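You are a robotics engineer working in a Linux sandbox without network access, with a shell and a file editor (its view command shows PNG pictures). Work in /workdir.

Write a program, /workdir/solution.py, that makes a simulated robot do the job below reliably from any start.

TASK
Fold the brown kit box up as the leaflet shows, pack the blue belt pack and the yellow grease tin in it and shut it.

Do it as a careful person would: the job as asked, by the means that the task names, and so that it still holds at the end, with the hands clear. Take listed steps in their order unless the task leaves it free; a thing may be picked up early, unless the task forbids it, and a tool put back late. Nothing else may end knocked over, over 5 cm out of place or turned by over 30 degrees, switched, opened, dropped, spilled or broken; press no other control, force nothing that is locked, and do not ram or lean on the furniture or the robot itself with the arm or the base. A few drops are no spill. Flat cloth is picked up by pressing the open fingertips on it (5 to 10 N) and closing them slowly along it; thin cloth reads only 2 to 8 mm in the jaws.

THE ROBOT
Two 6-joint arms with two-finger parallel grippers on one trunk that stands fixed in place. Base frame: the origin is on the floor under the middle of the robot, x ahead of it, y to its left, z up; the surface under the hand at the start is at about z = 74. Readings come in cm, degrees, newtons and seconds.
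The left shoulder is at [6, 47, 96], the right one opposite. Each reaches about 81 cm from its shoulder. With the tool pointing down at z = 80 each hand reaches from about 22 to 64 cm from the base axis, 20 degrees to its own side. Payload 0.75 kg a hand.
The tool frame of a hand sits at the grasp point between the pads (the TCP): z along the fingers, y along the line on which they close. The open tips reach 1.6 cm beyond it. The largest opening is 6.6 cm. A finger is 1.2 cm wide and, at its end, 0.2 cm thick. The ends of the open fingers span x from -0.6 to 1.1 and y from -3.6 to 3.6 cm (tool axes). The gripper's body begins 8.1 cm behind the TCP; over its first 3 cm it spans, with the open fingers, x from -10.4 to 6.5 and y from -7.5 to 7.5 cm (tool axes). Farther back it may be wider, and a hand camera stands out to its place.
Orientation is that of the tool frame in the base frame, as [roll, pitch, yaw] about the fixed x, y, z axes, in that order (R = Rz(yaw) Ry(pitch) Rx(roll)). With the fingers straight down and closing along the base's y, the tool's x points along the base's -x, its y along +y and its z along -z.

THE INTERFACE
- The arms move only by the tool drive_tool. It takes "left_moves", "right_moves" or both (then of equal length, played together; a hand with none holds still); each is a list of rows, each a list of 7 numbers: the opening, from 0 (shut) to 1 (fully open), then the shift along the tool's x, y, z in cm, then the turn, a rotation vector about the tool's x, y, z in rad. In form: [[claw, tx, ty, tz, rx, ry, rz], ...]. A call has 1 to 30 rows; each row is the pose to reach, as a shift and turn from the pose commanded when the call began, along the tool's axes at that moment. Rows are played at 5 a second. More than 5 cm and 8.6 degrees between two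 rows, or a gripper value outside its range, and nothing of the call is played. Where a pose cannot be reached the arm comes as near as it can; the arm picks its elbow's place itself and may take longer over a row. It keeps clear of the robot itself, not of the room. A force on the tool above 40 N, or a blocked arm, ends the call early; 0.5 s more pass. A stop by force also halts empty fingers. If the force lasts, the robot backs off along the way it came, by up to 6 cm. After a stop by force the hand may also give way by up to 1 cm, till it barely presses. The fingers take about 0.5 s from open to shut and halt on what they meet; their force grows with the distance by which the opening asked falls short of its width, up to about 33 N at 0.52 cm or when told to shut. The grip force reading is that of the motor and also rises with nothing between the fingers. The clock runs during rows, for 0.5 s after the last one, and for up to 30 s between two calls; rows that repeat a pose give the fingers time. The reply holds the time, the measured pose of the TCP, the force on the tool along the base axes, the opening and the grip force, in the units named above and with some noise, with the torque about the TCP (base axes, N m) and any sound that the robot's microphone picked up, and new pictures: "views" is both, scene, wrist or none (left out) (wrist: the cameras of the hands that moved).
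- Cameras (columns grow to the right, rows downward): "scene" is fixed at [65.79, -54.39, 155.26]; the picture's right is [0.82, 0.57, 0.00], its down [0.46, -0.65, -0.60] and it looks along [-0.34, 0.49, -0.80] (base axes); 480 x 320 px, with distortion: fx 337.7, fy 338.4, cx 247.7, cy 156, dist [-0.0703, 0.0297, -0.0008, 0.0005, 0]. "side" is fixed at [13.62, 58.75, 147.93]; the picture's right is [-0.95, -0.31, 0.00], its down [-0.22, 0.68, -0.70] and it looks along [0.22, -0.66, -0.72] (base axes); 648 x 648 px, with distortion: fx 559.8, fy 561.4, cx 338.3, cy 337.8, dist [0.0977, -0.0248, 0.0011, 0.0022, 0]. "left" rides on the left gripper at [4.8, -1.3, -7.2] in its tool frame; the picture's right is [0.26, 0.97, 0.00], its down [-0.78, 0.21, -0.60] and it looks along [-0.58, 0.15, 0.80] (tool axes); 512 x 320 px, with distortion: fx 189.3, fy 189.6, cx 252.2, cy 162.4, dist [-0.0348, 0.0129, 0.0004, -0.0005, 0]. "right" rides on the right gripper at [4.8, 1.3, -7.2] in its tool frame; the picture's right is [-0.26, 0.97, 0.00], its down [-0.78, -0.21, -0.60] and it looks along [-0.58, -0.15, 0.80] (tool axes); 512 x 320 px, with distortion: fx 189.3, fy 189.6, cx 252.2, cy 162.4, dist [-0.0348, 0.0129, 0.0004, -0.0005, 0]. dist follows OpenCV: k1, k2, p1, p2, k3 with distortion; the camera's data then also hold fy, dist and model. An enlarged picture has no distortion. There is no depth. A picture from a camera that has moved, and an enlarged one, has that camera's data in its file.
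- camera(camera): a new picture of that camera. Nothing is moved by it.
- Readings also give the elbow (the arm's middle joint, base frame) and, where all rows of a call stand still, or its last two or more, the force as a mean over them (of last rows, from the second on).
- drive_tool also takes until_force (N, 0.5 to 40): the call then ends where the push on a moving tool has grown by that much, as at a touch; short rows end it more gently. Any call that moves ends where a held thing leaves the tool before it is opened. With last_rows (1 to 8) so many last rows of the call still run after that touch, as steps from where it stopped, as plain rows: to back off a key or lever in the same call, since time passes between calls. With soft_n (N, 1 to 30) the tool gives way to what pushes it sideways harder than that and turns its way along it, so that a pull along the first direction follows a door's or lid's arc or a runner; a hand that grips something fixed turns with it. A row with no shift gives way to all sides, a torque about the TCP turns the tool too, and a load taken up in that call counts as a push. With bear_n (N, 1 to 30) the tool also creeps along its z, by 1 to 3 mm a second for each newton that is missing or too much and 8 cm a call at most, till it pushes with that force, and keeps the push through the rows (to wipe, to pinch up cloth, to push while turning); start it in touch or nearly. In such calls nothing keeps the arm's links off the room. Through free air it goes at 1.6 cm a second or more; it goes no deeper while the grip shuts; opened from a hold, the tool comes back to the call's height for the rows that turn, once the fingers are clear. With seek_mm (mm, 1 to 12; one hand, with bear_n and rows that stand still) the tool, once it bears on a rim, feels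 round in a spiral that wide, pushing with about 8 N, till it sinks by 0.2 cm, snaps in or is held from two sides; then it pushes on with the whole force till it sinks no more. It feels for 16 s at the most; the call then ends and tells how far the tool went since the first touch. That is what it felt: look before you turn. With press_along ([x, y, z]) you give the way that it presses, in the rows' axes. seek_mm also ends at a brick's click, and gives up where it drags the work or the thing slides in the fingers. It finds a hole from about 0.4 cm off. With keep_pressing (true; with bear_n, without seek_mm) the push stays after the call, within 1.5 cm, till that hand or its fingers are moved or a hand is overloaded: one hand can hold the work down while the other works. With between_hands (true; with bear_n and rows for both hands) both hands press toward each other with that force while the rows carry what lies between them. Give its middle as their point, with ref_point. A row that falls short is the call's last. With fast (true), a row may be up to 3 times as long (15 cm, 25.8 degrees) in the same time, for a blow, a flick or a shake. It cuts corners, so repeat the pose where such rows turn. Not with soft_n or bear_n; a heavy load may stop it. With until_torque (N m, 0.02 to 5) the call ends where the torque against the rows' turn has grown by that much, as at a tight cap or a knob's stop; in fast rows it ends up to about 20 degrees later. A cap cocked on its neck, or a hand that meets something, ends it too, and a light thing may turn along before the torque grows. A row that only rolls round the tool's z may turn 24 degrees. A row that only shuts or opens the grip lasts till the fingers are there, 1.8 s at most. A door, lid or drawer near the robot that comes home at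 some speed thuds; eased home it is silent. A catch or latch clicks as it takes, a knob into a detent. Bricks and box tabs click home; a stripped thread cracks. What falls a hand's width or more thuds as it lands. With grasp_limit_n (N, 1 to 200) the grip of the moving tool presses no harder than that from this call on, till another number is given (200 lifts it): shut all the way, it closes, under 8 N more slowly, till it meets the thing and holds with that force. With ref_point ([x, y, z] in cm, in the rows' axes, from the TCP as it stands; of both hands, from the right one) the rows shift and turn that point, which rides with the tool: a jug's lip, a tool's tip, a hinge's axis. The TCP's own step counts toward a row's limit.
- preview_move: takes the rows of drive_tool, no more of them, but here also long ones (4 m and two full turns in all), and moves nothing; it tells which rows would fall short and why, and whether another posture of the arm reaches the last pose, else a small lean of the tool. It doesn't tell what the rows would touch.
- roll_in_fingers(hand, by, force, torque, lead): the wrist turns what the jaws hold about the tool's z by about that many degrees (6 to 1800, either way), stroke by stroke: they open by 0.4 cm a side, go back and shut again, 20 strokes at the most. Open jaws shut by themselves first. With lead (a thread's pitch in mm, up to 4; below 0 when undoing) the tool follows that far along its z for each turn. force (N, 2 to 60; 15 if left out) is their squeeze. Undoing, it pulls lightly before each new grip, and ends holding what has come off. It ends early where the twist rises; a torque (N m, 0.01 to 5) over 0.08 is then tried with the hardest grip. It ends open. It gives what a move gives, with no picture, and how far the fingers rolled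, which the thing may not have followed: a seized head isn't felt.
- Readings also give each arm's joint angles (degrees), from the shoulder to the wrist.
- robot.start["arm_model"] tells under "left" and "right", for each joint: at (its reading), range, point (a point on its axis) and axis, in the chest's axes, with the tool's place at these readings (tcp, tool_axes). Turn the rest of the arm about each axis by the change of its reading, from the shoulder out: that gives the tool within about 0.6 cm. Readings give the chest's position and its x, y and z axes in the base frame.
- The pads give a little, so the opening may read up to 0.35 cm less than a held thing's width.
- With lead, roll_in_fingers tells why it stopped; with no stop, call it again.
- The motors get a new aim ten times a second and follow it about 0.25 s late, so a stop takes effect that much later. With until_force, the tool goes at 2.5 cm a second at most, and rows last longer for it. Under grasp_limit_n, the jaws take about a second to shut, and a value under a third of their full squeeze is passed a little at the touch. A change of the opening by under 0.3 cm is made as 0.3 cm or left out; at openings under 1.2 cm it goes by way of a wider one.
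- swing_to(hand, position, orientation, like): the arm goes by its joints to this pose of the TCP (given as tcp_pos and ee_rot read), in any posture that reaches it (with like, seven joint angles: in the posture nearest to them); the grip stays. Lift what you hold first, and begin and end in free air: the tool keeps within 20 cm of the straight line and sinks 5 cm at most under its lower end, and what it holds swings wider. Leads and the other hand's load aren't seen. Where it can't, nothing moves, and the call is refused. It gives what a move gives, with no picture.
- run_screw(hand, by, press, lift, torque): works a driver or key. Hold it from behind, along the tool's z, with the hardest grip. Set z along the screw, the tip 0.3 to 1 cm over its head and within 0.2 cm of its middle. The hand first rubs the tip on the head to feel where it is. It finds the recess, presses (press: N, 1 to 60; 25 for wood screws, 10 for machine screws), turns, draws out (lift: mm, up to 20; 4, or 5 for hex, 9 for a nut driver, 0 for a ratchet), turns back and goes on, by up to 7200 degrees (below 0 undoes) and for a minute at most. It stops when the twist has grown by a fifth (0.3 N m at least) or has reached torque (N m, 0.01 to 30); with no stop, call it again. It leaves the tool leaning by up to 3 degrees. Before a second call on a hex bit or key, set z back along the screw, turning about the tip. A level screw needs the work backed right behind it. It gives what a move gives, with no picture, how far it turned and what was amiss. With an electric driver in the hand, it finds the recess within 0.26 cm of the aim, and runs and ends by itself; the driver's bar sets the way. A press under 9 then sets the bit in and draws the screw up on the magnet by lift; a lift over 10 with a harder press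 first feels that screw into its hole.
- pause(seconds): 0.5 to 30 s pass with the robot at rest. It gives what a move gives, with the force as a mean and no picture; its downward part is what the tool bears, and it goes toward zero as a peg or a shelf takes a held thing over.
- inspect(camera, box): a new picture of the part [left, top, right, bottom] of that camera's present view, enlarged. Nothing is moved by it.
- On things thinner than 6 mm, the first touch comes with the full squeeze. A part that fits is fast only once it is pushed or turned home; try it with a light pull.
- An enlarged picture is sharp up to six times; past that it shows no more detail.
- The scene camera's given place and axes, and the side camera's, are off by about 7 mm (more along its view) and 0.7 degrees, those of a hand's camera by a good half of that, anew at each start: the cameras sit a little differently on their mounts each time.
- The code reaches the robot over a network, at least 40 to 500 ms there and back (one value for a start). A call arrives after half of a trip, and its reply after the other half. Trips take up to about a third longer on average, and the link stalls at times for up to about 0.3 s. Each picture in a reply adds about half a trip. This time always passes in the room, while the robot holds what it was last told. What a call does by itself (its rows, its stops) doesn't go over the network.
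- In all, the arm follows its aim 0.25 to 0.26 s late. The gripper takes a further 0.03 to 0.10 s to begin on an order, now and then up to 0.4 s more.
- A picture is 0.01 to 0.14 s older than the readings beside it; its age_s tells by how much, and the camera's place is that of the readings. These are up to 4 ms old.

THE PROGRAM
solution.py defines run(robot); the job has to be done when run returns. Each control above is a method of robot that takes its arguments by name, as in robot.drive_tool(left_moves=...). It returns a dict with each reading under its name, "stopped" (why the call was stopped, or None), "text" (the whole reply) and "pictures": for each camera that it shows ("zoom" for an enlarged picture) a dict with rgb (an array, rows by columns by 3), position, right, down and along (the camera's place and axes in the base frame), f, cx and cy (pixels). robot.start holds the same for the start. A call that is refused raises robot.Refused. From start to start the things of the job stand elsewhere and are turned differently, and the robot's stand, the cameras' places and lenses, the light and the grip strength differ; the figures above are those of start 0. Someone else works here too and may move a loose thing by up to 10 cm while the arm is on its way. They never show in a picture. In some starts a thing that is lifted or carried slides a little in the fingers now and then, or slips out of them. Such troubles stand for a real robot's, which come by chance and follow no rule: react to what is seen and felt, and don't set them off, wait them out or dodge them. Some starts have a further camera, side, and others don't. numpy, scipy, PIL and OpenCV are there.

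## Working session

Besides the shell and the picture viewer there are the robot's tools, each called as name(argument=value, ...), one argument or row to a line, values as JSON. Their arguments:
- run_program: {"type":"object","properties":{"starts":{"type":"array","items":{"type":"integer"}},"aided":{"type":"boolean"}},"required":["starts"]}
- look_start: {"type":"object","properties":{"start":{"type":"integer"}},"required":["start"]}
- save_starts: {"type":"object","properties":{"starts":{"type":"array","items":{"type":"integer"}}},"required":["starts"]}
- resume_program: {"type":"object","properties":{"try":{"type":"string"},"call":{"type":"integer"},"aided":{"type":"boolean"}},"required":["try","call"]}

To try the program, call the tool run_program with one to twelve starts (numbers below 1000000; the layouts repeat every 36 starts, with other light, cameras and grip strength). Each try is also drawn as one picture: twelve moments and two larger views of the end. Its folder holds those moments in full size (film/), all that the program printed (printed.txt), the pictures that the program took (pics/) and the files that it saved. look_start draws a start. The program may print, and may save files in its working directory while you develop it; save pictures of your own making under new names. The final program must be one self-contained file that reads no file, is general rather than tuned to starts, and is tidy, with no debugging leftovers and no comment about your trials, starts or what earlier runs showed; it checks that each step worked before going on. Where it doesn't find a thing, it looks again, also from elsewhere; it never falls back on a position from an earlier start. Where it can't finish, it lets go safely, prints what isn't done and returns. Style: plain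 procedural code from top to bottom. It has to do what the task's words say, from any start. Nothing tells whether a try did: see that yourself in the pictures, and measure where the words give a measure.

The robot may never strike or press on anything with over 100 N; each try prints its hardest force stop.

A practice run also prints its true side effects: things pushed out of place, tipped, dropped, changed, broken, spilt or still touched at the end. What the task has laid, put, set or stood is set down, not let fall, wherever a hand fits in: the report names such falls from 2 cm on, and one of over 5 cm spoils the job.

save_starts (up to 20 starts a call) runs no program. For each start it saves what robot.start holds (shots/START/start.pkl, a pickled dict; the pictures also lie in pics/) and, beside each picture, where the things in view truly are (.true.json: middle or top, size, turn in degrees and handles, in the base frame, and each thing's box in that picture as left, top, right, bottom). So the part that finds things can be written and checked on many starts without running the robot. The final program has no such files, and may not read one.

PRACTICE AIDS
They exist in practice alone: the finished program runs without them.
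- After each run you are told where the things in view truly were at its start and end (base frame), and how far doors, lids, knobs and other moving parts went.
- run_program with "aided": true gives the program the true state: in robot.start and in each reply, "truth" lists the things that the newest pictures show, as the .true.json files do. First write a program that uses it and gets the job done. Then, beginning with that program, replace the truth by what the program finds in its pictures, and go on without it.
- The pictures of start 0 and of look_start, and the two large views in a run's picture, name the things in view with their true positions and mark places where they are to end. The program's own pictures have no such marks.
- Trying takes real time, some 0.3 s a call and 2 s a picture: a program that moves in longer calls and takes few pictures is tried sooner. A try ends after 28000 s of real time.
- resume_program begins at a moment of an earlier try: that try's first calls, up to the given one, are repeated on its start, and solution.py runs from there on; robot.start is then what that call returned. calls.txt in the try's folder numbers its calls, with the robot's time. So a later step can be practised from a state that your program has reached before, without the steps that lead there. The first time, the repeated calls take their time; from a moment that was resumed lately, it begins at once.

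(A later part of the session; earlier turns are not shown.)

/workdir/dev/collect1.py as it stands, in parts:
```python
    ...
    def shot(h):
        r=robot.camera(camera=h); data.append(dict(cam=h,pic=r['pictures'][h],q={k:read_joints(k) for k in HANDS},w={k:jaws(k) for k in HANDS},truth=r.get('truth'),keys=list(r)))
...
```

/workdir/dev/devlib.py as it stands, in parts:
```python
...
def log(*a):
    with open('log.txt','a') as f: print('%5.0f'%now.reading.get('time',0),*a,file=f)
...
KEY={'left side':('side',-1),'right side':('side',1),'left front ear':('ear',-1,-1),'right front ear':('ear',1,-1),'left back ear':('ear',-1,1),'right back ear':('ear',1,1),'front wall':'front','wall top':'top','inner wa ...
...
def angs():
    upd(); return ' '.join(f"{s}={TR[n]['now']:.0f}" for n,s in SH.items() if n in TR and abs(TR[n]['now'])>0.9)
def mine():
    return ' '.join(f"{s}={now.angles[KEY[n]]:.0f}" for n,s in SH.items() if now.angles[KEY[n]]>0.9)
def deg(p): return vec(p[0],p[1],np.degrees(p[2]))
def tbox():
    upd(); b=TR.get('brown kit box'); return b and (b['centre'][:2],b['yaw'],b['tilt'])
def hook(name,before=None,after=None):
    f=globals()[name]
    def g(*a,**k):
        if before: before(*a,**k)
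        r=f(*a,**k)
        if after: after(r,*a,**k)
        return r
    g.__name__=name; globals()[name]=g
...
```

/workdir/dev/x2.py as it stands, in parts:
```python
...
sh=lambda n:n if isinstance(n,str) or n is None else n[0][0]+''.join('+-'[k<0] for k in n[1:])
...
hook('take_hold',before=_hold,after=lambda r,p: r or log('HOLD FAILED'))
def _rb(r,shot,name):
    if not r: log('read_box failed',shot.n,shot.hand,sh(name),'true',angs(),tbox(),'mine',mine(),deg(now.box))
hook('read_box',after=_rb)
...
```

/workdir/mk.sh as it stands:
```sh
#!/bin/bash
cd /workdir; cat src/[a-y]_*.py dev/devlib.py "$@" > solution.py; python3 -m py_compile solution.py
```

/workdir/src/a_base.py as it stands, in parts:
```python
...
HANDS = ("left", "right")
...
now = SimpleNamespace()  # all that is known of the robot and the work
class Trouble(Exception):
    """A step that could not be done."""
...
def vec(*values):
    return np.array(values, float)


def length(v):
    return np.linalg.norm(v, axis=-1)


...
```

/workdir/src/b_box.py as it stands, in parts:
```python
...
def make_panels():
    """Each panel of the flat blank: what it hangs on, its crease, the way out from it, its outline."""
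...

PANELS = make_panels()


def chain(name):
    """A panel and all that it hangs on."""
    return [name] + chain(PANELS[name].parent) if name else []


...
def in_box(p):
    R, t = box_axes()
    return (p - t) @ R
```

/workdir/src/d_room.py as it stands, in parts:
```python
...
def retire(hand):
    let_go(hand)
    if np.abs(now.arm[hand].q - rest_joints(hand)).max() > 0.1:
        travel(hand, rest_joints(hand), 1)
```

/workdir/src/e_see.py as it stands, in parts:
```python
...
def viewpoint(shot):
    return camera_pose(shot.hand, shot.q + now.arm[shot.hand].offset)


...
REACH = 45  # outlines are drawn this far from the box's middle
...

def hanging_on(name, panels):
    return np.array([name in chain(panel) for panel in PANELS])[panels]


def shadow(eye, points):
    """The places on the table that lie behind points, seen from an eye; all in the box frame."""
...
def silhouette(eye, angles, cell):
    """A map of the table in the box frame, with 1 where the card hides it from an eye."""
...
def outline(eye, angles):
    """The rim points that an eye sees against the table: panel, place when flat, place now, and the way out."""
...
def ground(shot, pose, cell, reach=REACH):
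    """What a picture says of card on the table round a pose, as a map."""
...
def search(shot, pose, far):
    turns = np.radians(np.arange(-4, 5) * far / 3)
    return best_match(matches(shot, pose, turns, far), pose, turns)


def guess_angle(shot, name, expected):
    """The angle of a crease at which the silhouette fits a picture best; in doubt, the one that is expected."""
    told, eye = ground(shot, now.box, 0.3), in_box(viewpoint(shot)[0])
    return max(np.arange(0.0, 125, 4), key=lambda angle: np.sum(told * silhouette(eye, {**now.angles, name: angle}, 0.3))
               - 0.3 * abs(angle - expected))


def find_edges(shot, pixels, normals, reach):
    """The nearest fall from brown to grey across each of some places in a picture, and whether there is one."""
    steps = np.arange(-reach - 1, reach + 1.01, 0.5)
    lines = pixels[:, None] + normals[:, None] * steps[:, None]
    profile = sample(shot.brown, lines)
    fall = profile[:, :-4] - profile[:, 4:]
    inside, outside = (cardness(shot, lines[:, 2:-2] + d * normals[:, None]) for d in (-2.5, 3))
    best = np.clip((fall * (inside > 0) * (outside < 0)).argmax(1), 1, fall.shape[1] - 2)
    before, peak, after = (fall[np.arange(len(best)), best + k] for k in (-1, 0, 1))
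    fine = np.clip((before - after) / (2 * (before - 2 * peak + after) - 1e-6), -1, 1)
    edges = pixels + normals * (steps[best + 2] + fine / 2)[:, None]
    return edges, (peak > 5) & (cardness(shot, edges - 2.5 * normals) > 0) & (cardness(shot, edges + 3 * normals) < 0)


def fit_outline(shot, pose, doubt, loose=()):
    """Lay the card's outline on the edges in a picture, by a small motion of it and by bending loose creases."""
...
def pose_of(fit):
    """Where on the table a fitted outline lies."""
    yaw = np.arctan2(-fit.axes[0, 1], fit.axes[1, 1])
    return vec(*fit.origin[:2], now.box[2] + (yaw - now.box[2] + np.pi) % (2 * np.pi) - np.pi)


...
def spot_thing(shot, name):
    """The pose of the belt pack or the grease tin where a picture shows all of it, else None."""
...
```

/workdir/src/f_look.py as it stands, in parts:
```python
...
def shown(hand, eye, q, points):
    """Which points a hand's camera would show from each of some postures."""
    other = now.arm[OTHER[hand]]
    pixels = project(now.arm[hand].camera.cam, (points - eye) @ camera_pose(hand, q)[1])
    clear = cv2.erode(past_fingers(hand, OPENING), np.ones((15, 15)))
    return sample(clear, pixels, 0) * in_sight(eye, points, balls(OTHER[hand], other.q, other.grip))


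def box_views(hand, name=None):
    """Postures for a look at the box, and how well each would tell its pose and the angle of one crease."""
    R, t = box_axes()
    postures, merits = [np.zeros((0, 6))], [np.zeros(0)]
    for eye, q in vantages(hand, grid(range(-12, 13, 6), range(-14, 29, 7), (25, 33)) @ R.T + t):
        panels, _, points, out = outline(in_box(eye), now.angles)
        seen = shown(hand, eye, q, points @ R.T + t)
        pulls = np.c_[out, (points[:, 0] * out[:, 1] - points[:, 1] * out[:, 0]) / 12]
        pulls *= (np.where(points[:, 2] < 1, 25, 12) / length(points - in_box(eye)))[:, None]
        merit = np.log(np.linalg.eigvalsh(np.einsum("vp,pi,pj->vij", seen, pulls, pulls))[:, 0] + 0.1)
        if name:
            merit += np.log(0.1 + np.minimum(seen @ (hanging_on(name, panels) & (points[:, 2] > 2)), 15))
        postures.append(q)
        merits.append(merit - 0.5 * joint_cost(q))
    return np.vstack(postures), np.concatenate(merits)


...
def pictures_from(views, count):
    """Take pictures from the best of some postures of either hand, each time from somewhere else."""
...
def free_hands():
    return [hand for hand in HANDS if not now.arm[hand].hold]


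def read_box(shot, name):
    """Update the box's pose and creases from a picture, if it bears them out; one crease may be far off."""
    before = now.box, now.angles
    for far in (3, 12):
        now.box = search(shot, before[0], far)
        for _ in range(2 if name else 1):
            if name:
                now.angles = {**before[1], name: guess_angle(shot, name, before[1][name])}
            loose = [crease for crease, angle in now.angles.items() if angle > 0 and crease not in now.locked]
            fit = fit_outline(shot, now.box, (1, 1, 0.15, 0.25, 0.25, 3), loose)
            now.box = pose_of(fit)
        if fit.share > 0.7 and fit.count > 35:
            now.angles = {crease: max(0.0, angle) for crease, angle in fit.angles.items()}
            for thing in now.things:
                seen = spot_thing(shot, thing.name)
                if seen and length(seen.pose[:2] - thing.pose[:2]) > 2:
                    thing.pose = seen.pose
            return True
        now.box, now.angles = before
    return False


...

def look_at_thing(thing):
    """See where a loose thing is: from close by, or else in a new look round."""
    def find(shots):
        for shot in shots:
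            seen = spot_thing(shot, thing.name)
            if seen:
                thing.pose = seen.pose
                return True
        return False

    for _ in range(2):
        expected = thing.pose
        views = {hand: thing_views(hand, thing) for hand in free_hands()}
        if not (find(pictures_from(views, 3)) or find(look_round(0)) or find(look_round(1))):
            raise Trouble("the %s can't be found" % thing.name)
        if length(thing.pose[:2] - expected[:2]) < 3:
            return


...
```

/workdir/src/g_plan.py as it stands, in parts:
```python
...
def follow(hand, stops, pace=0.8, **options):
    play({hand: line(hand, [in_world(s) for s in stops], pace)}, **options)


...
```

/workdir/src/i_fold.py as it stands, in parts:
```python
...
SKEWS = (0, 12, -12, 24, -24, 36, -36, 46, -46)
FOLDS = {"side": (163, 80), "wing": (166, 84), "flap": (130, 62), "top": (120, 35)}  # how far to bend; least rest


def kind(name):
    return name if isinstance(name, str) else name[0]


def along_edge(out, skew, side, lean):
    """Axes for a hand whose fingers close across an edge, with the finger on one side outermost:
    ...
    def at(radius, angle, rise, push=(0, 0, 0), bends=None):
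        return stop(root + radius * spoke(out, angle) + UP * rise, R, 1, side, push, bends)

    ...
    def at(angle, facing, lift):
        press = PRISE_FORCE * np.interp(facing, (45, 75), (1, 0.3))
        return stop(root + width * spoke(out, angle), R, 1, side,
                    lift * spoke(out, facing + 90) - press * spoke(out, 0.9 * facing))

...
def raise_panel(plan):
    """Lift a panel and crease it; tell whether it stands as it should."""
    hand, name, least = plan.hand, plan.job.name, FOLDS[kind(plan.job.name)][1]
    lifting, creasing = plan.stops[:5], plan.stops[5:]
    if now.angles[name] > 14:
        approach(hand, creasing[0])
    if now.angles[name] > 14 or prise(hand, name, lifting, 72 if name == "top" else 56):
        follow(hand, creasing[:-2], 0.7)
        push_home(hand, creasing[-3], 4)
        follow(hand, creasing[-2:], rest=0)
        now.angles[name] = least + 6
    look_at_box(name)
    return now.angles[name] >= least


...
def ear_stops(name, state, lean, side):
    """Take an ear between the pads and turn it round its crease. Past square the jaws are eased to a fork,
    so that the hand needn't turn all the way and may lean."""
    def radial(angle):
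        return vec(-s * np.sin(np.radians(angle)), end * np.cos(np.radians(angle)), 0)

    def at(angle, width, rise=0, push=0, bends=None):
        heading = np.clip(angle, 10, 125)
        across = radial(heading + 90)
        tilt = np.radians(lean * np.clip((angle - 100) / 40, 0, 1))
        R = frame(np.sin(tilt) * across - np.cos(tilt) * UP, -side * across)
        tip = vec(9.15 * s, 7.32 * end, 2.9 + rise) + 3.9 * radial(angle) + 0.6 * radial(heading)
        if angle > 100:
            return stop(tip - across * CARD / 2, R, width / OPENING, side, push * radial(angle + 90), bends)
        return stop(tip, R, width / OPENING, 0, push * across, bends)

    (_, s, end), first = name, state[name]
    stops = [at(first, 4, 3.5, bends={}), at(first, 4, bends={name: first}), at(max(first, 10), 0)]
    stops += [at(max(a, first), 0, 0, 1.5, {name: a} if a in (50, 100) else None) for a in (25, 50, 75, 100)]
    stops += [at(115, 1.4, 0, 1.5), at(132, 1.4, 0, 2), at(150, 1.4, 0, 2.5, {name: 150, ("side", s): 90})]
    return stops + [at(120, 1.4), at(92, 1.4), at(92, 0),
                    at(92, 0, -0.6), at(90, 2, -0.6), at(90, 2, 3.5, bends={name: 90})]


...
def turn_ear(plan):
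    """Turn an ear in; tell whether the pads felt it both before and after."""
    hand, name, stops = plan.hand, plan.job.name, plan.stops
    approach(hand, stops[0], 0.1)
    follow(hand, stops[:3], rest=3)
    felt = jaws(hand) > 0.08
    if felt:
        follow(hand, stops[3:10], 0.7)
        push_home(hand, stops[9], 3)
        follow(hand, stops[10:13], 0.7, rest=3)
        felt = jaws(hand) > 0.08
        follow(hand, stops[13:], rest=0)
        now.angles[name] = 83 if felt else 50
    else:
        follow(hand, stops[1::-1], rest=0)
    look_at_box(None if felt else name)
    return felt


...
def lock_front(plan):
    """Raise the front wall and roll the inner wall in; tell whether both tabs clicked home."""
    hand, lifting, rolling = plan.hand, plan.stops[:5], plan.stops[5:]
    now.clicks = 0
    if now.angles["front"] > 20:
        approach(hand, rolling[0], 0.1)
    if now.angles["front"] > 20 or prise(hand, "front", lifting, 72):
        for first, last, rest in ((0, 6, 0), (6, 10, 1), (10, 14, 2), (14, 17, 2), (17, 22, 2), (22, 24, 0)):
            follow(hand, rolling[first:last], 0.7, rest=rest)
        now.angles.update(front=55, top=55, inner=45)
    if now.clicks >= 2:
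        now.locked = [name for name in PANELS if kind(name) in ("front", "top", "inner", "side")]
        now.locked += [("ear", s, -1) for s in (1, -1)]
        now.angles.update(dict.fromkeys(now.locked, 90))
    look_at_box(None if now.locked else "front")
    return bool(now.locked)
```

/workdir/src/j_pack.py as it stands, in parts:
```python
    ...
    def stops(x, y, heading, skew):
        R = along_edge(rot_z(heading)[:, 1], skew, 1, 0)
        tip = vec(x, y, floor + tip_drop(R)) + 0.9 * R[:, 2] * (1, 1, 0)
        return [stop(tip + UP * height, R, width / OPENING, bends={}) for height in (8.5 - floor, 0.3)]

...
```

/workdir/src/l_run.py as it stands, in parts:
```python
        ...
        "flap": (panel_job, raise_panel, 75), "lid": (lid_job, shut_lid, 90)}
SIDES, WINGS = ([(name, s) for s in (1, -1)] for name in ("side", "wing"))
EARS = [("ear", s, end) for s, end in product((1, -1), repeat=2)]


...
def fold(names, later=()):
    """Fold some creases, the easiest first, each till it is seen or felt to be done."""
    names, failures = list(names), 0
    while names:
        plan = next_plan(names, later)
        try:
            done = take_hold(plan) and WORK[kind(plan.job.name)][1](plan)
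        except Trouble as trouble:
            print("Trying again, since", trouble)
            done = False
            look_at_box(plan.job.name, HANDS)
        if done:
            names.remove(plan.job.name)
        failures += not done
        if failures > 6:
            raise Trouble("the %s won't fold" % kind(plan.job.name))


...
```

View /workdir/v/a.png

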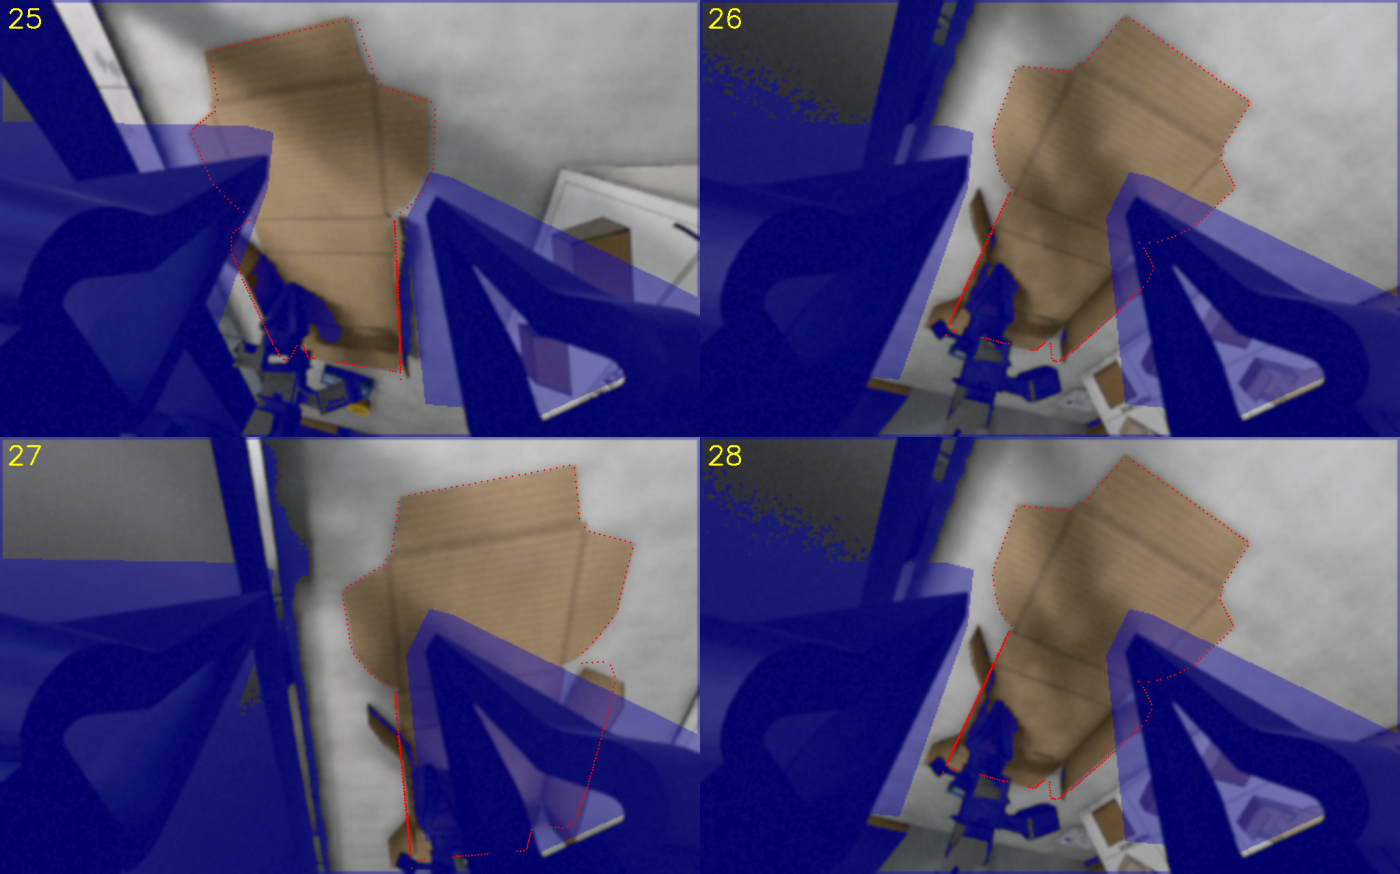

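```bash
cd /workdir && python3 - <<'EOF'
def sub(p,a,b,n=1):
    p='/workdir/'+p; s=open(p).read()
    assert s.count(a)>=1,(p,a)
    open(p,'w').write(s.replace(a,b))
s=open('src/e_see.py').read()
i=s.index('def guess_angle'); j=s.index('def find_edges')
s=s[:i]+'''def guess_angle(shot, name, expected):
    """The angle of a crease at which the silhouette fits a picture best (in doubt, the one that is expected),
    and by how many square cm it fits better than at quite another angle."""
    told, eye = ground(shot, now.box, 0.3), in_box(viewpoint(shot)[0])
    angles = np.arange(-44.0 if kind(name) == "ear" else 0.0, 112, 4)
    scores = 0.3 ** 2 * vec(*(np.sum(told * silhouette(eye, {**now.angles, name: angle}, 0.3)) for angle in angles))
    best = np.argmax(scores - 0.04 * np.abs(angles - expected))
    rivals = (np.abs(angles - angles[best]) > 25) & (angles <= max(expected, 50))
    return angles[best], scores[best] - scores[rivals].max(initial=-np.inf)


'''+s[j:]
s=s.replace('''def hanging_on(name, panels):
    return np.array([name in chain(panel) for panel in PANELS])[panels]


''','')
open('src/e_see.py','w').write(s)
sub('src/i_fold.py','''def kind(name):
    return name if isinstance(name, str) else name[0]


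''','')
sub('src/b_box.py','''def chain(name):''','''def kind(name):
    return name if isinstance(name, str) else name[0]


def chain(name):''')
sub('src/f_look.py','''        panels, _, points, out = outline(in_box(eye), now.angles)''','''        _, _, points, out = outline(in_box(eye), now.angles)''')
sub('src/f_look.py','''            merit += np.log(0.1 + np.minimum(seen @ (hanging_on(name, panels) & (points[:, 2] > 2)), 15))
''','''            angle = now.angles[name]
            areas = [shown(hand, eye, q, telling_spots(in_box(eye), name, other) @ R.T + t).sum(1) / 2
                     for other in ((angle - 15, 0) if angle > 15 else (angle + 20, angle + 60))]
            merit += 1.5 * np.log(0.5 + np.min(areas, 0).clip(0, 15))
''')
sub('src/f_look.py','''def box_views(hand, name=None):''','''def telling_spots(eye, name, angle):
    """The spots on the table that would look different from an eye if a crease had another angle."""
    differing = silhouette(eye, now.angles, 0.7) != silhouette(eye, {**now.angles, name: angle}, 0.7)
    return np.argwhere(differing.T[..., None]) * 0.7 - (REACH, REACH, 0)


def box_views(hand, name=None):''')
s=open('src/f_look.py').read()
i=s.index('def read_box'); j=s.index('def look_at_thing')
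s=s[:i]+'''def read_box(shot, names, margin):
    """Update the box's pose and creases from a picture, if it bears them out. The named creases may be far
    from what is expected; the first of them has to be told by some margin."""
    before = now.box, now.angles
    for far in (3, 12):
        now.box = search(shot, before[0], far)
        for _ in range(2 if names else 1):
            margins = []
            for name in names:
                angle, better_by = guess_angle(shot, name, before[1][name])
                now.angles, margins = {**now.angles, name: angle}, margins + [better_by]
            loose = [name for name, angle in now.angles.items() if angle != 0 and name not in now.locked]
            fit = fit_outline(shot, now.box, (1, 1, 0.15, 0.25, 0.25, 3), loose)
            now.box = pose_of(fit)
        if fit.share > 0.7 and fit.count > 35 and min(margins[:1], default=margin) >= margin:
            now.angles = fit.angles
            for thing in now.things:
                seen = spot_thing(shot, thing.name)
                if seen and length(seen.pose[:2] - thing.pose[:2]) > 2:
                    thing.pose = seen.pose
            return True
        now.box, now.angles = before
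    return False


def look_at_box(*names):
    """See where the box is and how it is folded, from more places if need be."""
    for count, margin in ((2, 5), (3, 4), (4, -np.inf)):
        views = {hand: box_views(hand, *names[:1]) for hand in free_hands()}
        if any(read_box(shot, names, margin) for shot in pictures_from(views, count)):
            return
        for hand in HANDS:
            retire(hand)
    raise Trouble("the box can't be made out")


'''+s[j:]
open('src/f_look.py','w').write(s)
sub('src/i_fold.py','"side": (163, 80)','"side": (155, 75)')
sub('src/i_fold.py','''        now.angles[name] = least + 6
    look_at_box(name)
''','''        now.angles[name] = least + 8
    look_at_box(name, *(ear for ear in EARS if PANELS[ear].parent == name))  # creasing a side bends its ears back
''')
sub('src/i_fold.py','look_at_box(None if felt else name)','look_at_box(*[] if felt else [name])')
sub('src/i_fold.py','look_at_box(None if now.locked else "front")','look_at_box(*[] if now.locked else ["front"])')
sub('src/i_fold.py','''    stops = [at(first, 4, 3.5, bends={}), at(first, 4, bends={name: first}), at(max(first, 10), 0)]''','''    stops = [at(first, 5.5, 3.5, bends={}), at(first, 5.5, bends={name: first}), at(max(first, 10), 0)]''')
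sub('src/i_fold.py','''        follow(hand, stops[1::-1], rest=0)
''','''        follow(hand, stops[1::-1], rest=0)
        now.angles[name] = 50
''')
sub('src/l_run.py','look_at_box(plan.job.name, HANDS)','look_at_box(plan.job.name)')
sub('src/l_run.py','''SIDES, WINGS = ([(name, s) for s in (1, -1)] for name in ("side", "wing"))
EARS = [("ear", s, end) for s, end in product((1, -1), repeat=2)]
''','')
sub('src/b_box.py','''PANELS = make_panels()
''','''PANELS = make_panels()
SIDES, WINGS = ([(name, s) for s in (1, -1)] for name in ("side", "wing"))
EARS = [("ear", s, end) for s, end in product((1, -1), repeat=2)]
''')
sub('dev/x2.py','''def _rb(r,shot,name):
    if not r: log('read_box failed',shot.n,shot.hand,sh(name),'true',angs(),tbox(),'mine',mine(),deg(now.box))''','''LF=[None,None]
hook('fit_outline',after=lambda r,*a: LF.__setitem__(0,r))
hook('guess_angle',after=lambda r,sht,n,e: kind(n)!='ear' and LF.__setitem__(1,r))
def _rb(r,shot,names,m):
    if not r: log('  read_box failed',shot.n,shot.hand,[sh(n) for n in names],'share %.2f'%LF[0].share,LF[0].count,names and np.array(LF[1]))''')
sub('dev/devlib.py','if now.angles[KEY[n]]>0.9','if abs(now.angles[KEY[n]])>0.9')
EOF
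cat > lg.sh <<'EOF'
#!/bin/bash
# lg.sh [grep -v pattern] [width]: logs of the last run
cd /workdir; n=$(ls runs | tail -1 | cut -c1-3); for d in runs/${n}_*; do echo "== $d"; grep -v "${1:-^$}" $d/log.txt | cut -c1-${2:-200}; done
EOF
./mk.sh dev/x2.py
```

```text
(no output)
```

run_program(
  starts=[25,3],
  aided=true,
)

```text
start 25: the program ran to its end; ended at 734 s after 289 calls; force stops 1, the hardest at 53 N; side effects: none; picture: runs/047_start25/film.png
truly, at the start (base frame, cm): brown kit box middle [39.1, 0.1, 74.1], turned 5.0 degrees; blue belt pack middle [40.2, -23.3, 75.0], turned -13.0 degrees; brown kit box inside top [39.1, 0.2, 74.3], turned 5.0 degrees; yellow grease tin middle [42.7, -32.7, 75.0], turned 32.0 degrees; brown kit box back wall middle [38.2, 10.3, 74.1], turned to -0.0 degrees (shut 90.0, open 0.0); brown kit box left side middle [27.4, -1.0, 74.1], turned to 0.0 degrees (shut 90.0, open 0.0); brown kit box left back ear middle [26.4, 9.2, 74.1], turned to 0.0 degrees (shut 90.0, open 0.0); brown kit box front wall middle [40.1, -10.2, 74.1], turned to -0.0 degrees (shut 90.0, open 0.0); brown kit box lid middle [37.3, 20.1, 74.1], turned to 0.0 degrees (shut 90.0, open 0.0); brown kit box right side middle [50.9, 1.2, 74.1], turned to 0.0 degrees (shut 90.0, open 0.0); brown kit box right back ear middle [49.9, 11.4, 74.1], turned to 0.0 degrees (shut 90.0, open 0.0); brown kit box left front ear middle [28.3, -11.2, 74.1], turned to -0.0 degrees (shut 90.0, open 0.0); brown kit box left lid wing middle [26.5, 19.4, 74.1], turned to 0.0 degrees (shut 90.0, open 0.0); brown kit box wall top middle [40.4, -13.2, 74.1], turned to -0.0 degrees (shut 90.0, open 0.0); brown kit box inner wall middle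 [40.6, -16.1, 74.1], turned to -0.0 degrees (shut 90.0, open 0.0); brown kit box right lid wing middle [47.9, 21.4, 74.1], turned to 0.0 degrees (shut 90.0, open 0.0)
truly, at the end (base frame, cm): brown kit box middle [41.1, 0.7, 74.1], turned 12.0 degrees; blue belt pack middle [35.5, -26.5, 75.0], turned -15.0 degrees; brown kit box inside top [41.1, 0.8, 74.3], turned 12.0 degrees; yellow grease tin middle [42.7, -32.7, 75.0], turned 32.0 degrees; brown kit box lid flap middle [34.9, 29.5, 74.2], turned to 0.0 degrees (shut 90.0, open 0.0); brown kit box lid middle [36.9, 20.4, 74.2], turned to -0.1 degrees (shut 90.0, open 0.0); brown kit box left lid wing middle [26.3, 18.4, 74.2], turned to 0.0 degrees (shut 90.0, open 0.0); brown kit box right lid wing middle [47.3, 22.9, 74.2], turned to 0.0 degrees (shut 90.0, open 0.0); brown kit box inner wall middle [43.5, -10.2, 81.5], turned to 20.6 degrees (shut 90.0, open 0.0); brown kit box wall top middle [43.5, -10.2, 78.6], turned to 19.9 degrees (shut 90.0, open 0.0); brown kit box left front ear middle [36.3, -8.3, 77.1], turned to 82.0 degrees (shut 90.0, open 0.0); brown kit box left back ear middle [33.0, 6.9, 77.1], turned to 80.7 degrees (shut 90.0, open 0.0); brown kit box back wall middle [38.9, 10.8, 74.2], turned to 0.1 degrees (shut 90.0, open 0.0); brown kit box right back ear middle [46.0, 9.7, 77.2], turned to 81.1 degrees (shut 90.0, open 0.0); brown kit box front wall middle [43.1, -8.4, 76.2], turned to 51.2 degrees (shut 90.0, open 0.0); brown kit box left side middle [31.9, -1.3, 76.8], turned to 83.2 degrees (shut 90.0, open 0.0)
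truly, parts that move: brown kit box back wall turns from 90 (shut) to 0 (open) degrees: -0 at the start, -0.2 to 4.7 on the way, 0.1 at the end; brown kit box left side turns from 90 (shut) to 0 (open) degrees: 0 at the start, 0 to 147 on the way, 83.2 at the end; brown kit box left back ear turns from 90 (shut) to 0 (open) degrees: 0 at the start, -27.9 to 148.7 on the way, 80.7 at the end; brown kit box front wall turns from 90 (shut) to 0 (open) degrees: -0 at the start, -0 to 93.8 on the way, 51.2 at the end; brown kit box lid turns from 90 (shut) to 0 (open) degrees: 0 at the start, -0.5 to 0.1 on the way, -0.1 at the end; brown kit box right side turns from 90 (shut) to 0 (open) degrees: 0 at the start, 0 to 142.4 on the way, 81.1 at the end; brown kit box right back ear turns from 90 (shut) to 0 (open) degrees: 0 at the start, -16.4 to 144.3 on the way, 81.1 at the end; brown kit box left front ear turns from 90 (shut) to 0 (open) degrees: -0 at the start, -27.9 to 151.1 on the way, 82 at the end
Trying again, since the box can't be made out
Trying again, since a hand was stopped in row 13 (right hand): the force on the tool passed its limit at 53 N (the readings are from after the stop); the commanded pose is now the measured one
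Stopped, since there is no room to work on the front. Not done: locking the front wall, raising the lid's wings and flap, packing, shutting the lid.

start 3: the program ran to its end; ended at 565 s after 212 calls; force stops 1, the hardest at 52 N; side effects: none; picture: runs/047_start3/film.png
truly, at the start (base frame, cm): brown kit box middle [39.1, 1.7, 74.1], turned 22.0 degrees; blue belt pack middle [39.9, -28.1, 75.0], turned -62.0 degrees; brown kit box inside top [39.0, 1.9, 74.3], turned 22.0 degrees; yellow grease tin middle [59.2, -22.9, 75.0], turned 170.0 degrees; brown kit box left back ear middle [24.3, 6.8, 74.1], turned to 0.0 degrees (shut 90.0, open 0.0); brown kit box back wall middle [35.2, 11.3, 74.1], turned to -0.0 degrees (shut 90.0, open 0.0); brown kit box left side middle [28.1, -2.7, 74.1], turned to 0.0 degrees (shut 90.0, open 0.0); brown kit box inner wall middle [45.2, -13.3, 74.1], turned to -0.0 degrees (shut 90.0, open 0.0); brown kit box left front ear middle [32.0, -12.2, 74.1], turned to -0.0 degrees (shut 90.0, open 0.0); brown kit box left lid wing middle [21.4, 16.6, 74.1], turned to 0.0 degrees (shut 90.0, open 0.0); brown kit box wall top middle [44.1, -10.6, 74.1], turned to -0.0 degrees (shut 90.0, open 0.0); brown kit box lid middle [31.5, 20.4, 74.1], turned to -0.0 degrees (shut 90.0, open 0.0); brown kit box front wall middle [43.0, -7.8, 74.1], turned to -0.0 degrees (shut 90.0, open 0.0); brown kit box right back ear middle [46.1, 15.7, 74.1], turned to 0.0 degrees (shut 90.0, open 0.0); brown kit box right side middle [50.0, 6.2, 74.1], turned to -0.0 degrees (shut 90.0, open 0.0); brown kit box right lid wing middle [41.3, 24.7, 74.1], turned to 0.0 degrees (shut 90.0, open 0.0)
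truly, at the end (base frame, cm): brown kit box middle [37.7, 0.1, 74.1], turned 4.0 degrees; blue belt pack middle [39.9, -28.1, 75.0], turned -62.0 degrees; brown kit box inside top [37.7, 0.2, 74.3], turned 4.0 degrees; yellow grease tin middle [59.2, -22.9, 75.0], turned 170.0 degrees; brown kit box lid flap middle [35.4, 29.4, 74.2], turned to 0.2 degrees (shut 90.0, open 0.0); brown kit box lid middle [36.2, 20.1, 74.2], turned to -0.2 degrees (shut 90.0, open 0.0); brown kit box left lid wing middle [25.4, 19.6, 74.2], turned to 0.3 degrees (shut 90.0, open 0.0); brown kit box inner wall middle [38.5, -10.6, 81.3], turned to 2.1 degrees (shut 90.0, open 0.0); brown kit box wall top middle [38.5, -11.1, 78.4], turned to 51.5 degrees (shut 90.0, open 0.0); brown kit box right lid wing middle [46.8, 21.3, 74.2], turned to 0.3 degrees (shut 90.0, open 0.0); brown kit box left front ear middle [31.8, -8.0, 77.0], turned to 84.4 degrees (shut 90.0, open 0.0); brown kit box front wall middle [38.4, -9.4, 76.1], turned to 47.3 degrees (shut 90.0, open 0.0); brown kit box left back ear middle [30.7, 7.2, 77.0], turned to 82.9 degrees (shut 90.0, open 0.0); brown kit box back wall middle [36.9, 10.4, 74.2], turned to 0.1 degrees (shut 90.0, open 0.0); brown kit box right back ear middle [43.9, 8.4, 77.3], turned to 79.5 degrees (shut 90.0, open 0.0); brown kit box right front ear middle [45.1, -7.1, 77.3], turned to 83.0 degrees (shut 90.0, open 0.0)
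truly, parts that move: brown kit box left back ear turns from 90 (shut) to 0 (open) degrees: 0 at the start, -29.2 to 147.2 on the way, 82.9 at the end; brown kit box back wall turns from 90 (shut) to 0 (open) degrees: -0 at the start, -0.1 to 0.4 on the way, 0.1 at the end; brown kit box left side turns from 90 (shut) to 0 (open) degrees: 0 at the start, 0 to 147.3 on the way, 85.8 at the end; brown kit box inner wall turns from 90 (shut) to 0 (open) degrees: -0 at the start, -17.3 to 35.5 on the way, 2.1 at the end; brown kit box left front ear turns from 90 (shut) to 0 (open) degrees: -0 at the start, -29.3 to 150.9 on the way, 84.4 at the end; brown kit box left lid wing turns from 90 (shut) to 0 (open) degrees: 0 at the start, 0 to 0.3 on the way, 0.3 at the end; brown kit box wall top turns from 90 (shut) to 0 (open) degrees: -0 at the start, -0 to 96.6 on the way, 51.5 at the end; brown kit box lid turns from 90 (shut) to 0 (open) degrees: -0 at the start, -0.4 to 0.1 on the way, -0.2 at the end
Trying again, since a hand was stopped in row 12 (right hand): the force on the tool passed its limit at 52 N (the readings are from after the stop); the commanded pose is now the measured one
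Stopped, since there is no room to work on the front. Not done: locking the front wall, raising the lid's wings and flap, packing, shutting the lid.
```

```bash
cd /workdir && ./lg.sh
```

```text
== runs/047_start25
  111 leaflet [63.55  0.21 74.  ] edge [1.   0.01 0.  ] 20.3 [array([ 41.24, -22.78, 167.56]), array([ 43.77, -32.44,   4.45])]
  111 PLAN s- right 1.5 [-15.3    0.     0.48] [ 0.12  0.21 -0.97] 1 hold [6.   2.   0.49] [-0.14 -0.67 -0.73] cpu 13
  140   prise 33
  150   prise 58
  165 DONE s- | true LS=83 LF=-11 LB=-11 | mine LS=83 LF=-11 LB=-11 | [39.75  0.59  6.16] ([39.3, 0.0], 6.0, 0)
  165 PLAN s+ left 2.3 [15.3   3.    0.71] [-0.1  -0.59 -0.8 ] -1 hold [-6.    2.    0.39] [ 0.    0.5  -0.87] cpu 14
  198   prise 37
  213 DONE s+ | true LS=83 RS=81 LF=-11 RF=-3 LB=-11 RB=-3 | mine LS=83 RS=78 LF=-11 LB=-11 | [39.56  1.    6.83] ([39.3, 0.2], 6.0, 0)
  213 PLAN e-+ left 1.0 [-9.77 11.74  6.4 ] [ 0. -0. -1.] 0 hold [ 0.   -5.5   0.39] [ 0.    0.5  -0.87] cpu 17
  258 DONE e-+ | true LS=79 RS=80 LF=-11 RF=-3 LB=81 RB=-3 | mine LS=78 RS=82 LF=-11 LB=83 | [39.94  1.05  7.64] ([39.4, 0.4], 7.0, 0)
  258 PLAN e++ left 0.8 [ 9.05 11.81  6.4 ] [-0. -0. -1.] 0 hold [ 0.   -5.5   0.39] [ 0.    0.5  -0.87] cpu 19
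  288 DONE e++ | true LS=79 RS=77 LF=-11 RF=-3 LB=81 RB=82 | mine LS=78 RS=79 LF=-12 LB=82 RB=83 | [40.    1.02  7.38] ([39.5, 0.4], 7.0, 0)
  288 PLAN e-- right 1.3 [ -9.84 -11.73   6.4 ] [ 0.  0. -1.] 0 hold [0.   5.5  0.63] [-0.14 -0.67 -0.73] cpu 20
  341 DONE e-- | true LS=79 RS=77 LF=82 RF=-3 LB=81 RB=82 | mine LS=79 RS=79 LF=83 LB=82 RB=83 | [40.05  0.89  6.79] ([39.6, 0.3], 6.0, 0)
  341 PLAN e+- right 1.7 [  9.05 -11.81   6.4 ] [-0.  0. -1.] 0 hold [0.   5.5  0.63] [-0.14 -0.67 -0.73] cpu 21
  370 DONE e+- | true LS=79 RS=78 LF=82 RF=78 LB=81 RB=82 | mine LS=79 RS=80 LF=83 RF=83 LB=83 RB=83 | [40.64  1.16 10.03] ([40.2, 0.5], 10.0, 0)
  370 PLAN top right 0.0 [  0.   -19.65   0.35] [ 0.    0.12 -0.99] -1 hold [0.   5.5  0.63] [-0.14 -0.67 -0.73] cpu 22
  384   prise 74
  398 DONE top | true LS=79 RS=78 LF=82 RF=78 LB=81 RB=82 IW=4 | mine LS=79 RS=78 LF=84 RF=83 LB=83 RB=84 WT=56 | [40.7   1.26 10.28] ([40.3, 0.6], 10.0, 0)
  398 PLAN front right 0.3 [  0.   -17.96   0.35] [ 0.    0.12 -0.99] -1 hold [0.   5.5  0.63] [-0.14 -0.67 -0.73] cpu 23
  414   prise 73
  438 FAILED front | true LS=78 RS=74 LF=82 RF=78 LB=81 RB=81 FW=50 WT=18 IW=1 | mine LS=82 RS=79 LF=84 RF=83 LB=83 RB=84 FW=7 WT=80 IW=44 | [41.01  1.49 11.98] ([40.9, 1.0], 13.0, 0)
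  438 PLAN front right 2.1 [  0.   -17.96   0.36] [ 0.    0.24 -0.97] -1 hold [0.   5.5  0.63] [-0.14 -0.67 -0.73] cpu 25
  450   prise 0
  459   prise 0
  467   prise 0
  470   read_box failed 34 right ['front'] share 0.59 106 [16.  11.3]
  474   read_box failed 35 right ['front'] share 0.61 106 [32. 16.]
  492   read_box failed 36 right ['front'] share 0.47 156 [ 0.   19.86]
  497   read_box failed 37 right ['front'] share 0.53 124 [ 8.   23.14]
  504   read_box failed 38 right ['front'] share 0.50 91 [ 8.   10.53]
  516   read_box failed 39 right ['front'] share 0.67 178 [ 8.   17.23]
  520   read_box failed 40 right ['front'] share 0.54 132 [ 8.   23.28]
  527   read_box failed 41 right ['front'] share 0.65 113 [ 8.   10.86]
  531   read_box failed 42 left ['front'] share 0.67 157 [44.    2.03]
  541 PRINT Trying again, since the box can't be made out
  546   read_box failed 43 right ['front'] share 0.66 185 [ 8.   16.82]
  551   read_box failed 44 right ['front'] share 0.63 127 [40.  18.6]
  560 SLIDE [41.59  0.06 12.21] -> [42.  0. 12.]
  560 PLAN front right 2.8 [  0.   -17.96   0.36] [ 0.    0.24 -0.97] -1 hold [0.   5.5  0.64] [-0.14 -0.48 -0.87] cpu 43
  578   read_box failed 46 right [] share 0.69 166 ()
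  597   prise 0
  605   prise 0
  614   prise 0
  619 FAILED front | true LS=78 RS=74 LF=82 RF=78 LB=81 RB=81 FW=37 WT=17 | mine LS=74 RS=87 LF=83 RF=83 LB=83 RB=84 WT=83 IW=-15 | [41.57  1.05 12.54] ([40.9, 0.6], 12.0, 0)
  619 PLAN front right 0.8 [  0.   -17.96   0.35] [ 0.    0.12 -0.99] -1 hold [0.   5.5  0.64] [-0.14 -0.48 -0.87] cpu 46
  632   prise 0
  640   prise 0
  648   prise 0
  651 FAILED front | true LS=78 RS=73 LF=82 RF=78 LB=81 RB=81 FW=35 WT=19 | mine LS=83 RS=95 LF=84 RF=83 LB=83 RB=84 WT=84 IW=-15 | [41.52  0.74 12.24] ([40.9, 0.6], 12.0, 0)
  651 PLAN front right 0.4 [  0.   -17.96   0.35] [ 0.    0.12 -0.99] -1 hold [0.   5.5  0.64] [-0.14 -0.48 -0.87] cpu 47
  662   prise 0
  670   prise 0
  678   prise 0
  683 FAILED front | true LS=78 RS=73 LF=82 RF=78 LB=81 RB=81 FW=34 WT=19 | mine LS=77 RS=75 LF=83 RF=78 LB=83 RB=84 FW=33 WT=33 IW=-15 | [41.31  1.17 12.15] ([40.9, 0.5], 12.0, 0)
  683 PLAN front right 1.8 [  0.   -17.96   0.36] [ 0.    0.24 -0.97] -1 hold [0.   5.5  0.64] [-0.14 -0.48 -0.87] cpu 49
  699 PRINT Trying again, since a hand was stopped in row 13 (right hand): the force on the tool passed its limit at 53 N (the readings are from after the stop); the commanded pose is now the measured
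  702 PRINT Stopped, since there is no room to work on the front. Not done: locking the front wall, raising the lid's wings and flap, packing, shutting the lid.
  734 END LS=83 RS=73 LF=82 RF=78 LB=81 RB=81 FW=51 WT=20 IW=21 [([35.5, -26.5, 75.0], -15.0, 0), ([42.7, -32.7, 75.0], 32.0, 0)]
== runs/047_start3
  126 leaflet [63.56  8.7  74.  ] edge [1.   0.01 0.  ] 15.5 [array([ 40.23, -28.06, 117.59]), array([ 59.42, -22.72,  11.13])]
  126 PLAN s- right 1.4 [-15.3    0.     0.48] [ 0.12  0.21 -0.97] 1 hold [6.   2.   0.65] [-0.14 -0.48 -0.87] cpu 12
  159   prise 28
  170   prise 55
  186 DONE s- | true LS=85 LF=-13 LB=-13 | mine LS=85 LF=-12 LB=-13 | [39.11  1.77 22.38] ([39.2, 1.7], 22.0, 0)
  186 PLAN s+ left 1.7 [15.3  0.   0.6] [-0.11 -0.41 -0.91] -1 hold [-6.   -2.    0.39] [ 0.    0.5  -0.87] cpu 14
  229   prise 52
  246 DONE s+ | true LS=85 RS=82 LF=-13 RF=-6 LB=-13 RB=-6 | mine LS=85 RS=82 LF=-12 LB=-13 RB=-5 | [38.48  2.34 24.2 ] ([38.9, 1.9], 24.0, 0)
  246 PLAN e++ left 0.5 [ 9.42 11.79  6.4 ] [-0. -0. -1.] 0 hold [-6.   -2.    0.39] [ 0.    0.5  -0.87] cpu 17
  282 DONE e++ | true LS=85 RS=76 LF=-13 RF=-6 LB=-13 RB=80 | mine LS=84 RS=75 LF=-11 LB=-12 RB=83 | [38.79  2.29 24.08] ([39.0, 1.9], 24.0, 0)
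  282 PLAN e-+ left 1.1 [-9.85 11.73  6.4 ] [ 0. -0. -1.] 0 hold [-3.   -5.5   0.65] [ 0.    0.5  -0.87] cpu 18
  331 DONE e-+ | true LS=79 RS=76 LF=-13 RF=-6 LB=84 RB=80 | mine LS=78 RS=75 LF=-13 LB=83 RB=83 | [38.93  2.39 24.72] ([39.0, 2.0], 25.0, 0)
  331 SLIDE [38.93  2.39 24.72] -> [36.  0.  0.]
  368 drag [36.  0.  0.] got [36.65 -0.23  2.87] ([36.7, -0.6], 3.0, 0) [array([ 6. , 22.5]), array([ -6. , -10.3])]
  368 PLAN e-- right 1.3 [ -9.93 -11.71   6.4 ] [ 0.  0. -1.] 0 hold [0.   5.5  0.63] [-0.14 -0.67 -0.73] cpu 27
  425 DONE e-- | true LS=80 RS=76 LF=84 RF=-6 LB=83 RB=79 | mine LS=79 RS=77 LF=83 LB=82 RB=82 | [36.28 -0.43  1.45] ([36.5, -0.7], 1.0, 0)
  425 PLAN e+- right 1.1 [  9.05 -11.81   6.4 ] [-0.  0. -1.] 0 hold [0.   5.5  0.63] [-0.14 -0.67 -0.73] cpu 28
  458 DONE e+- | true LS=80 RS=75 LF=84 RF=83 LB=83 RB=79 | mine LS=80 RS=77 LF=83 RF=83 LB=82 RB=82 | [36.56 -0.6   1.76] ([36.6, -0.7], 2.0, 0)
  458 PLAN top right -0.2 [  0.   -19.65   0.35] [ 0.    0.12 -0.99] -1 hold [0.   5.5  0.63] [-0.14 -0.67 -0.73] cpu 29
  478   prise 69
  494 DONE top | true LS=80 RS=75 LF=84 RF=83 LB=83 RB=79 WT=41 IW=16 | mine LS=80 RS=76 LF=83 RF=83 LB=83 RB=82 WT=56 | [36.56 -0.45  2.12] ([36.7, -0.6], 2.0, 0)
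  494 PLAN front right 0.0 [  0.   -17.96   0.35] [ 0.    0.12 -0.99] -1 hold [0.   5.5  0.63] [-0.14 -0.67 -0.73] cpu 30
  512   prise 71
  525 PRINT Trying again, since a hand was stopped in row 12 (right hand): the force on the tool passed its limit at 52 N (the readings are from after the stop); the commanded pose is now the measured
  528 PRINT Stopped, since there is no room to work on the front. Not done: locking the front wall, raising the lid's wings and flap, packing, shutting the lid.
  565 END LS=80 RS=75 LF=84 RF=83 LB=83 RB=80 FW=47 WT=52 IW=2 [([39.9, -28.1, 75.0], -62.0, 0), ([59.2, -22.9, 75.0], 170.0, 0)]
```

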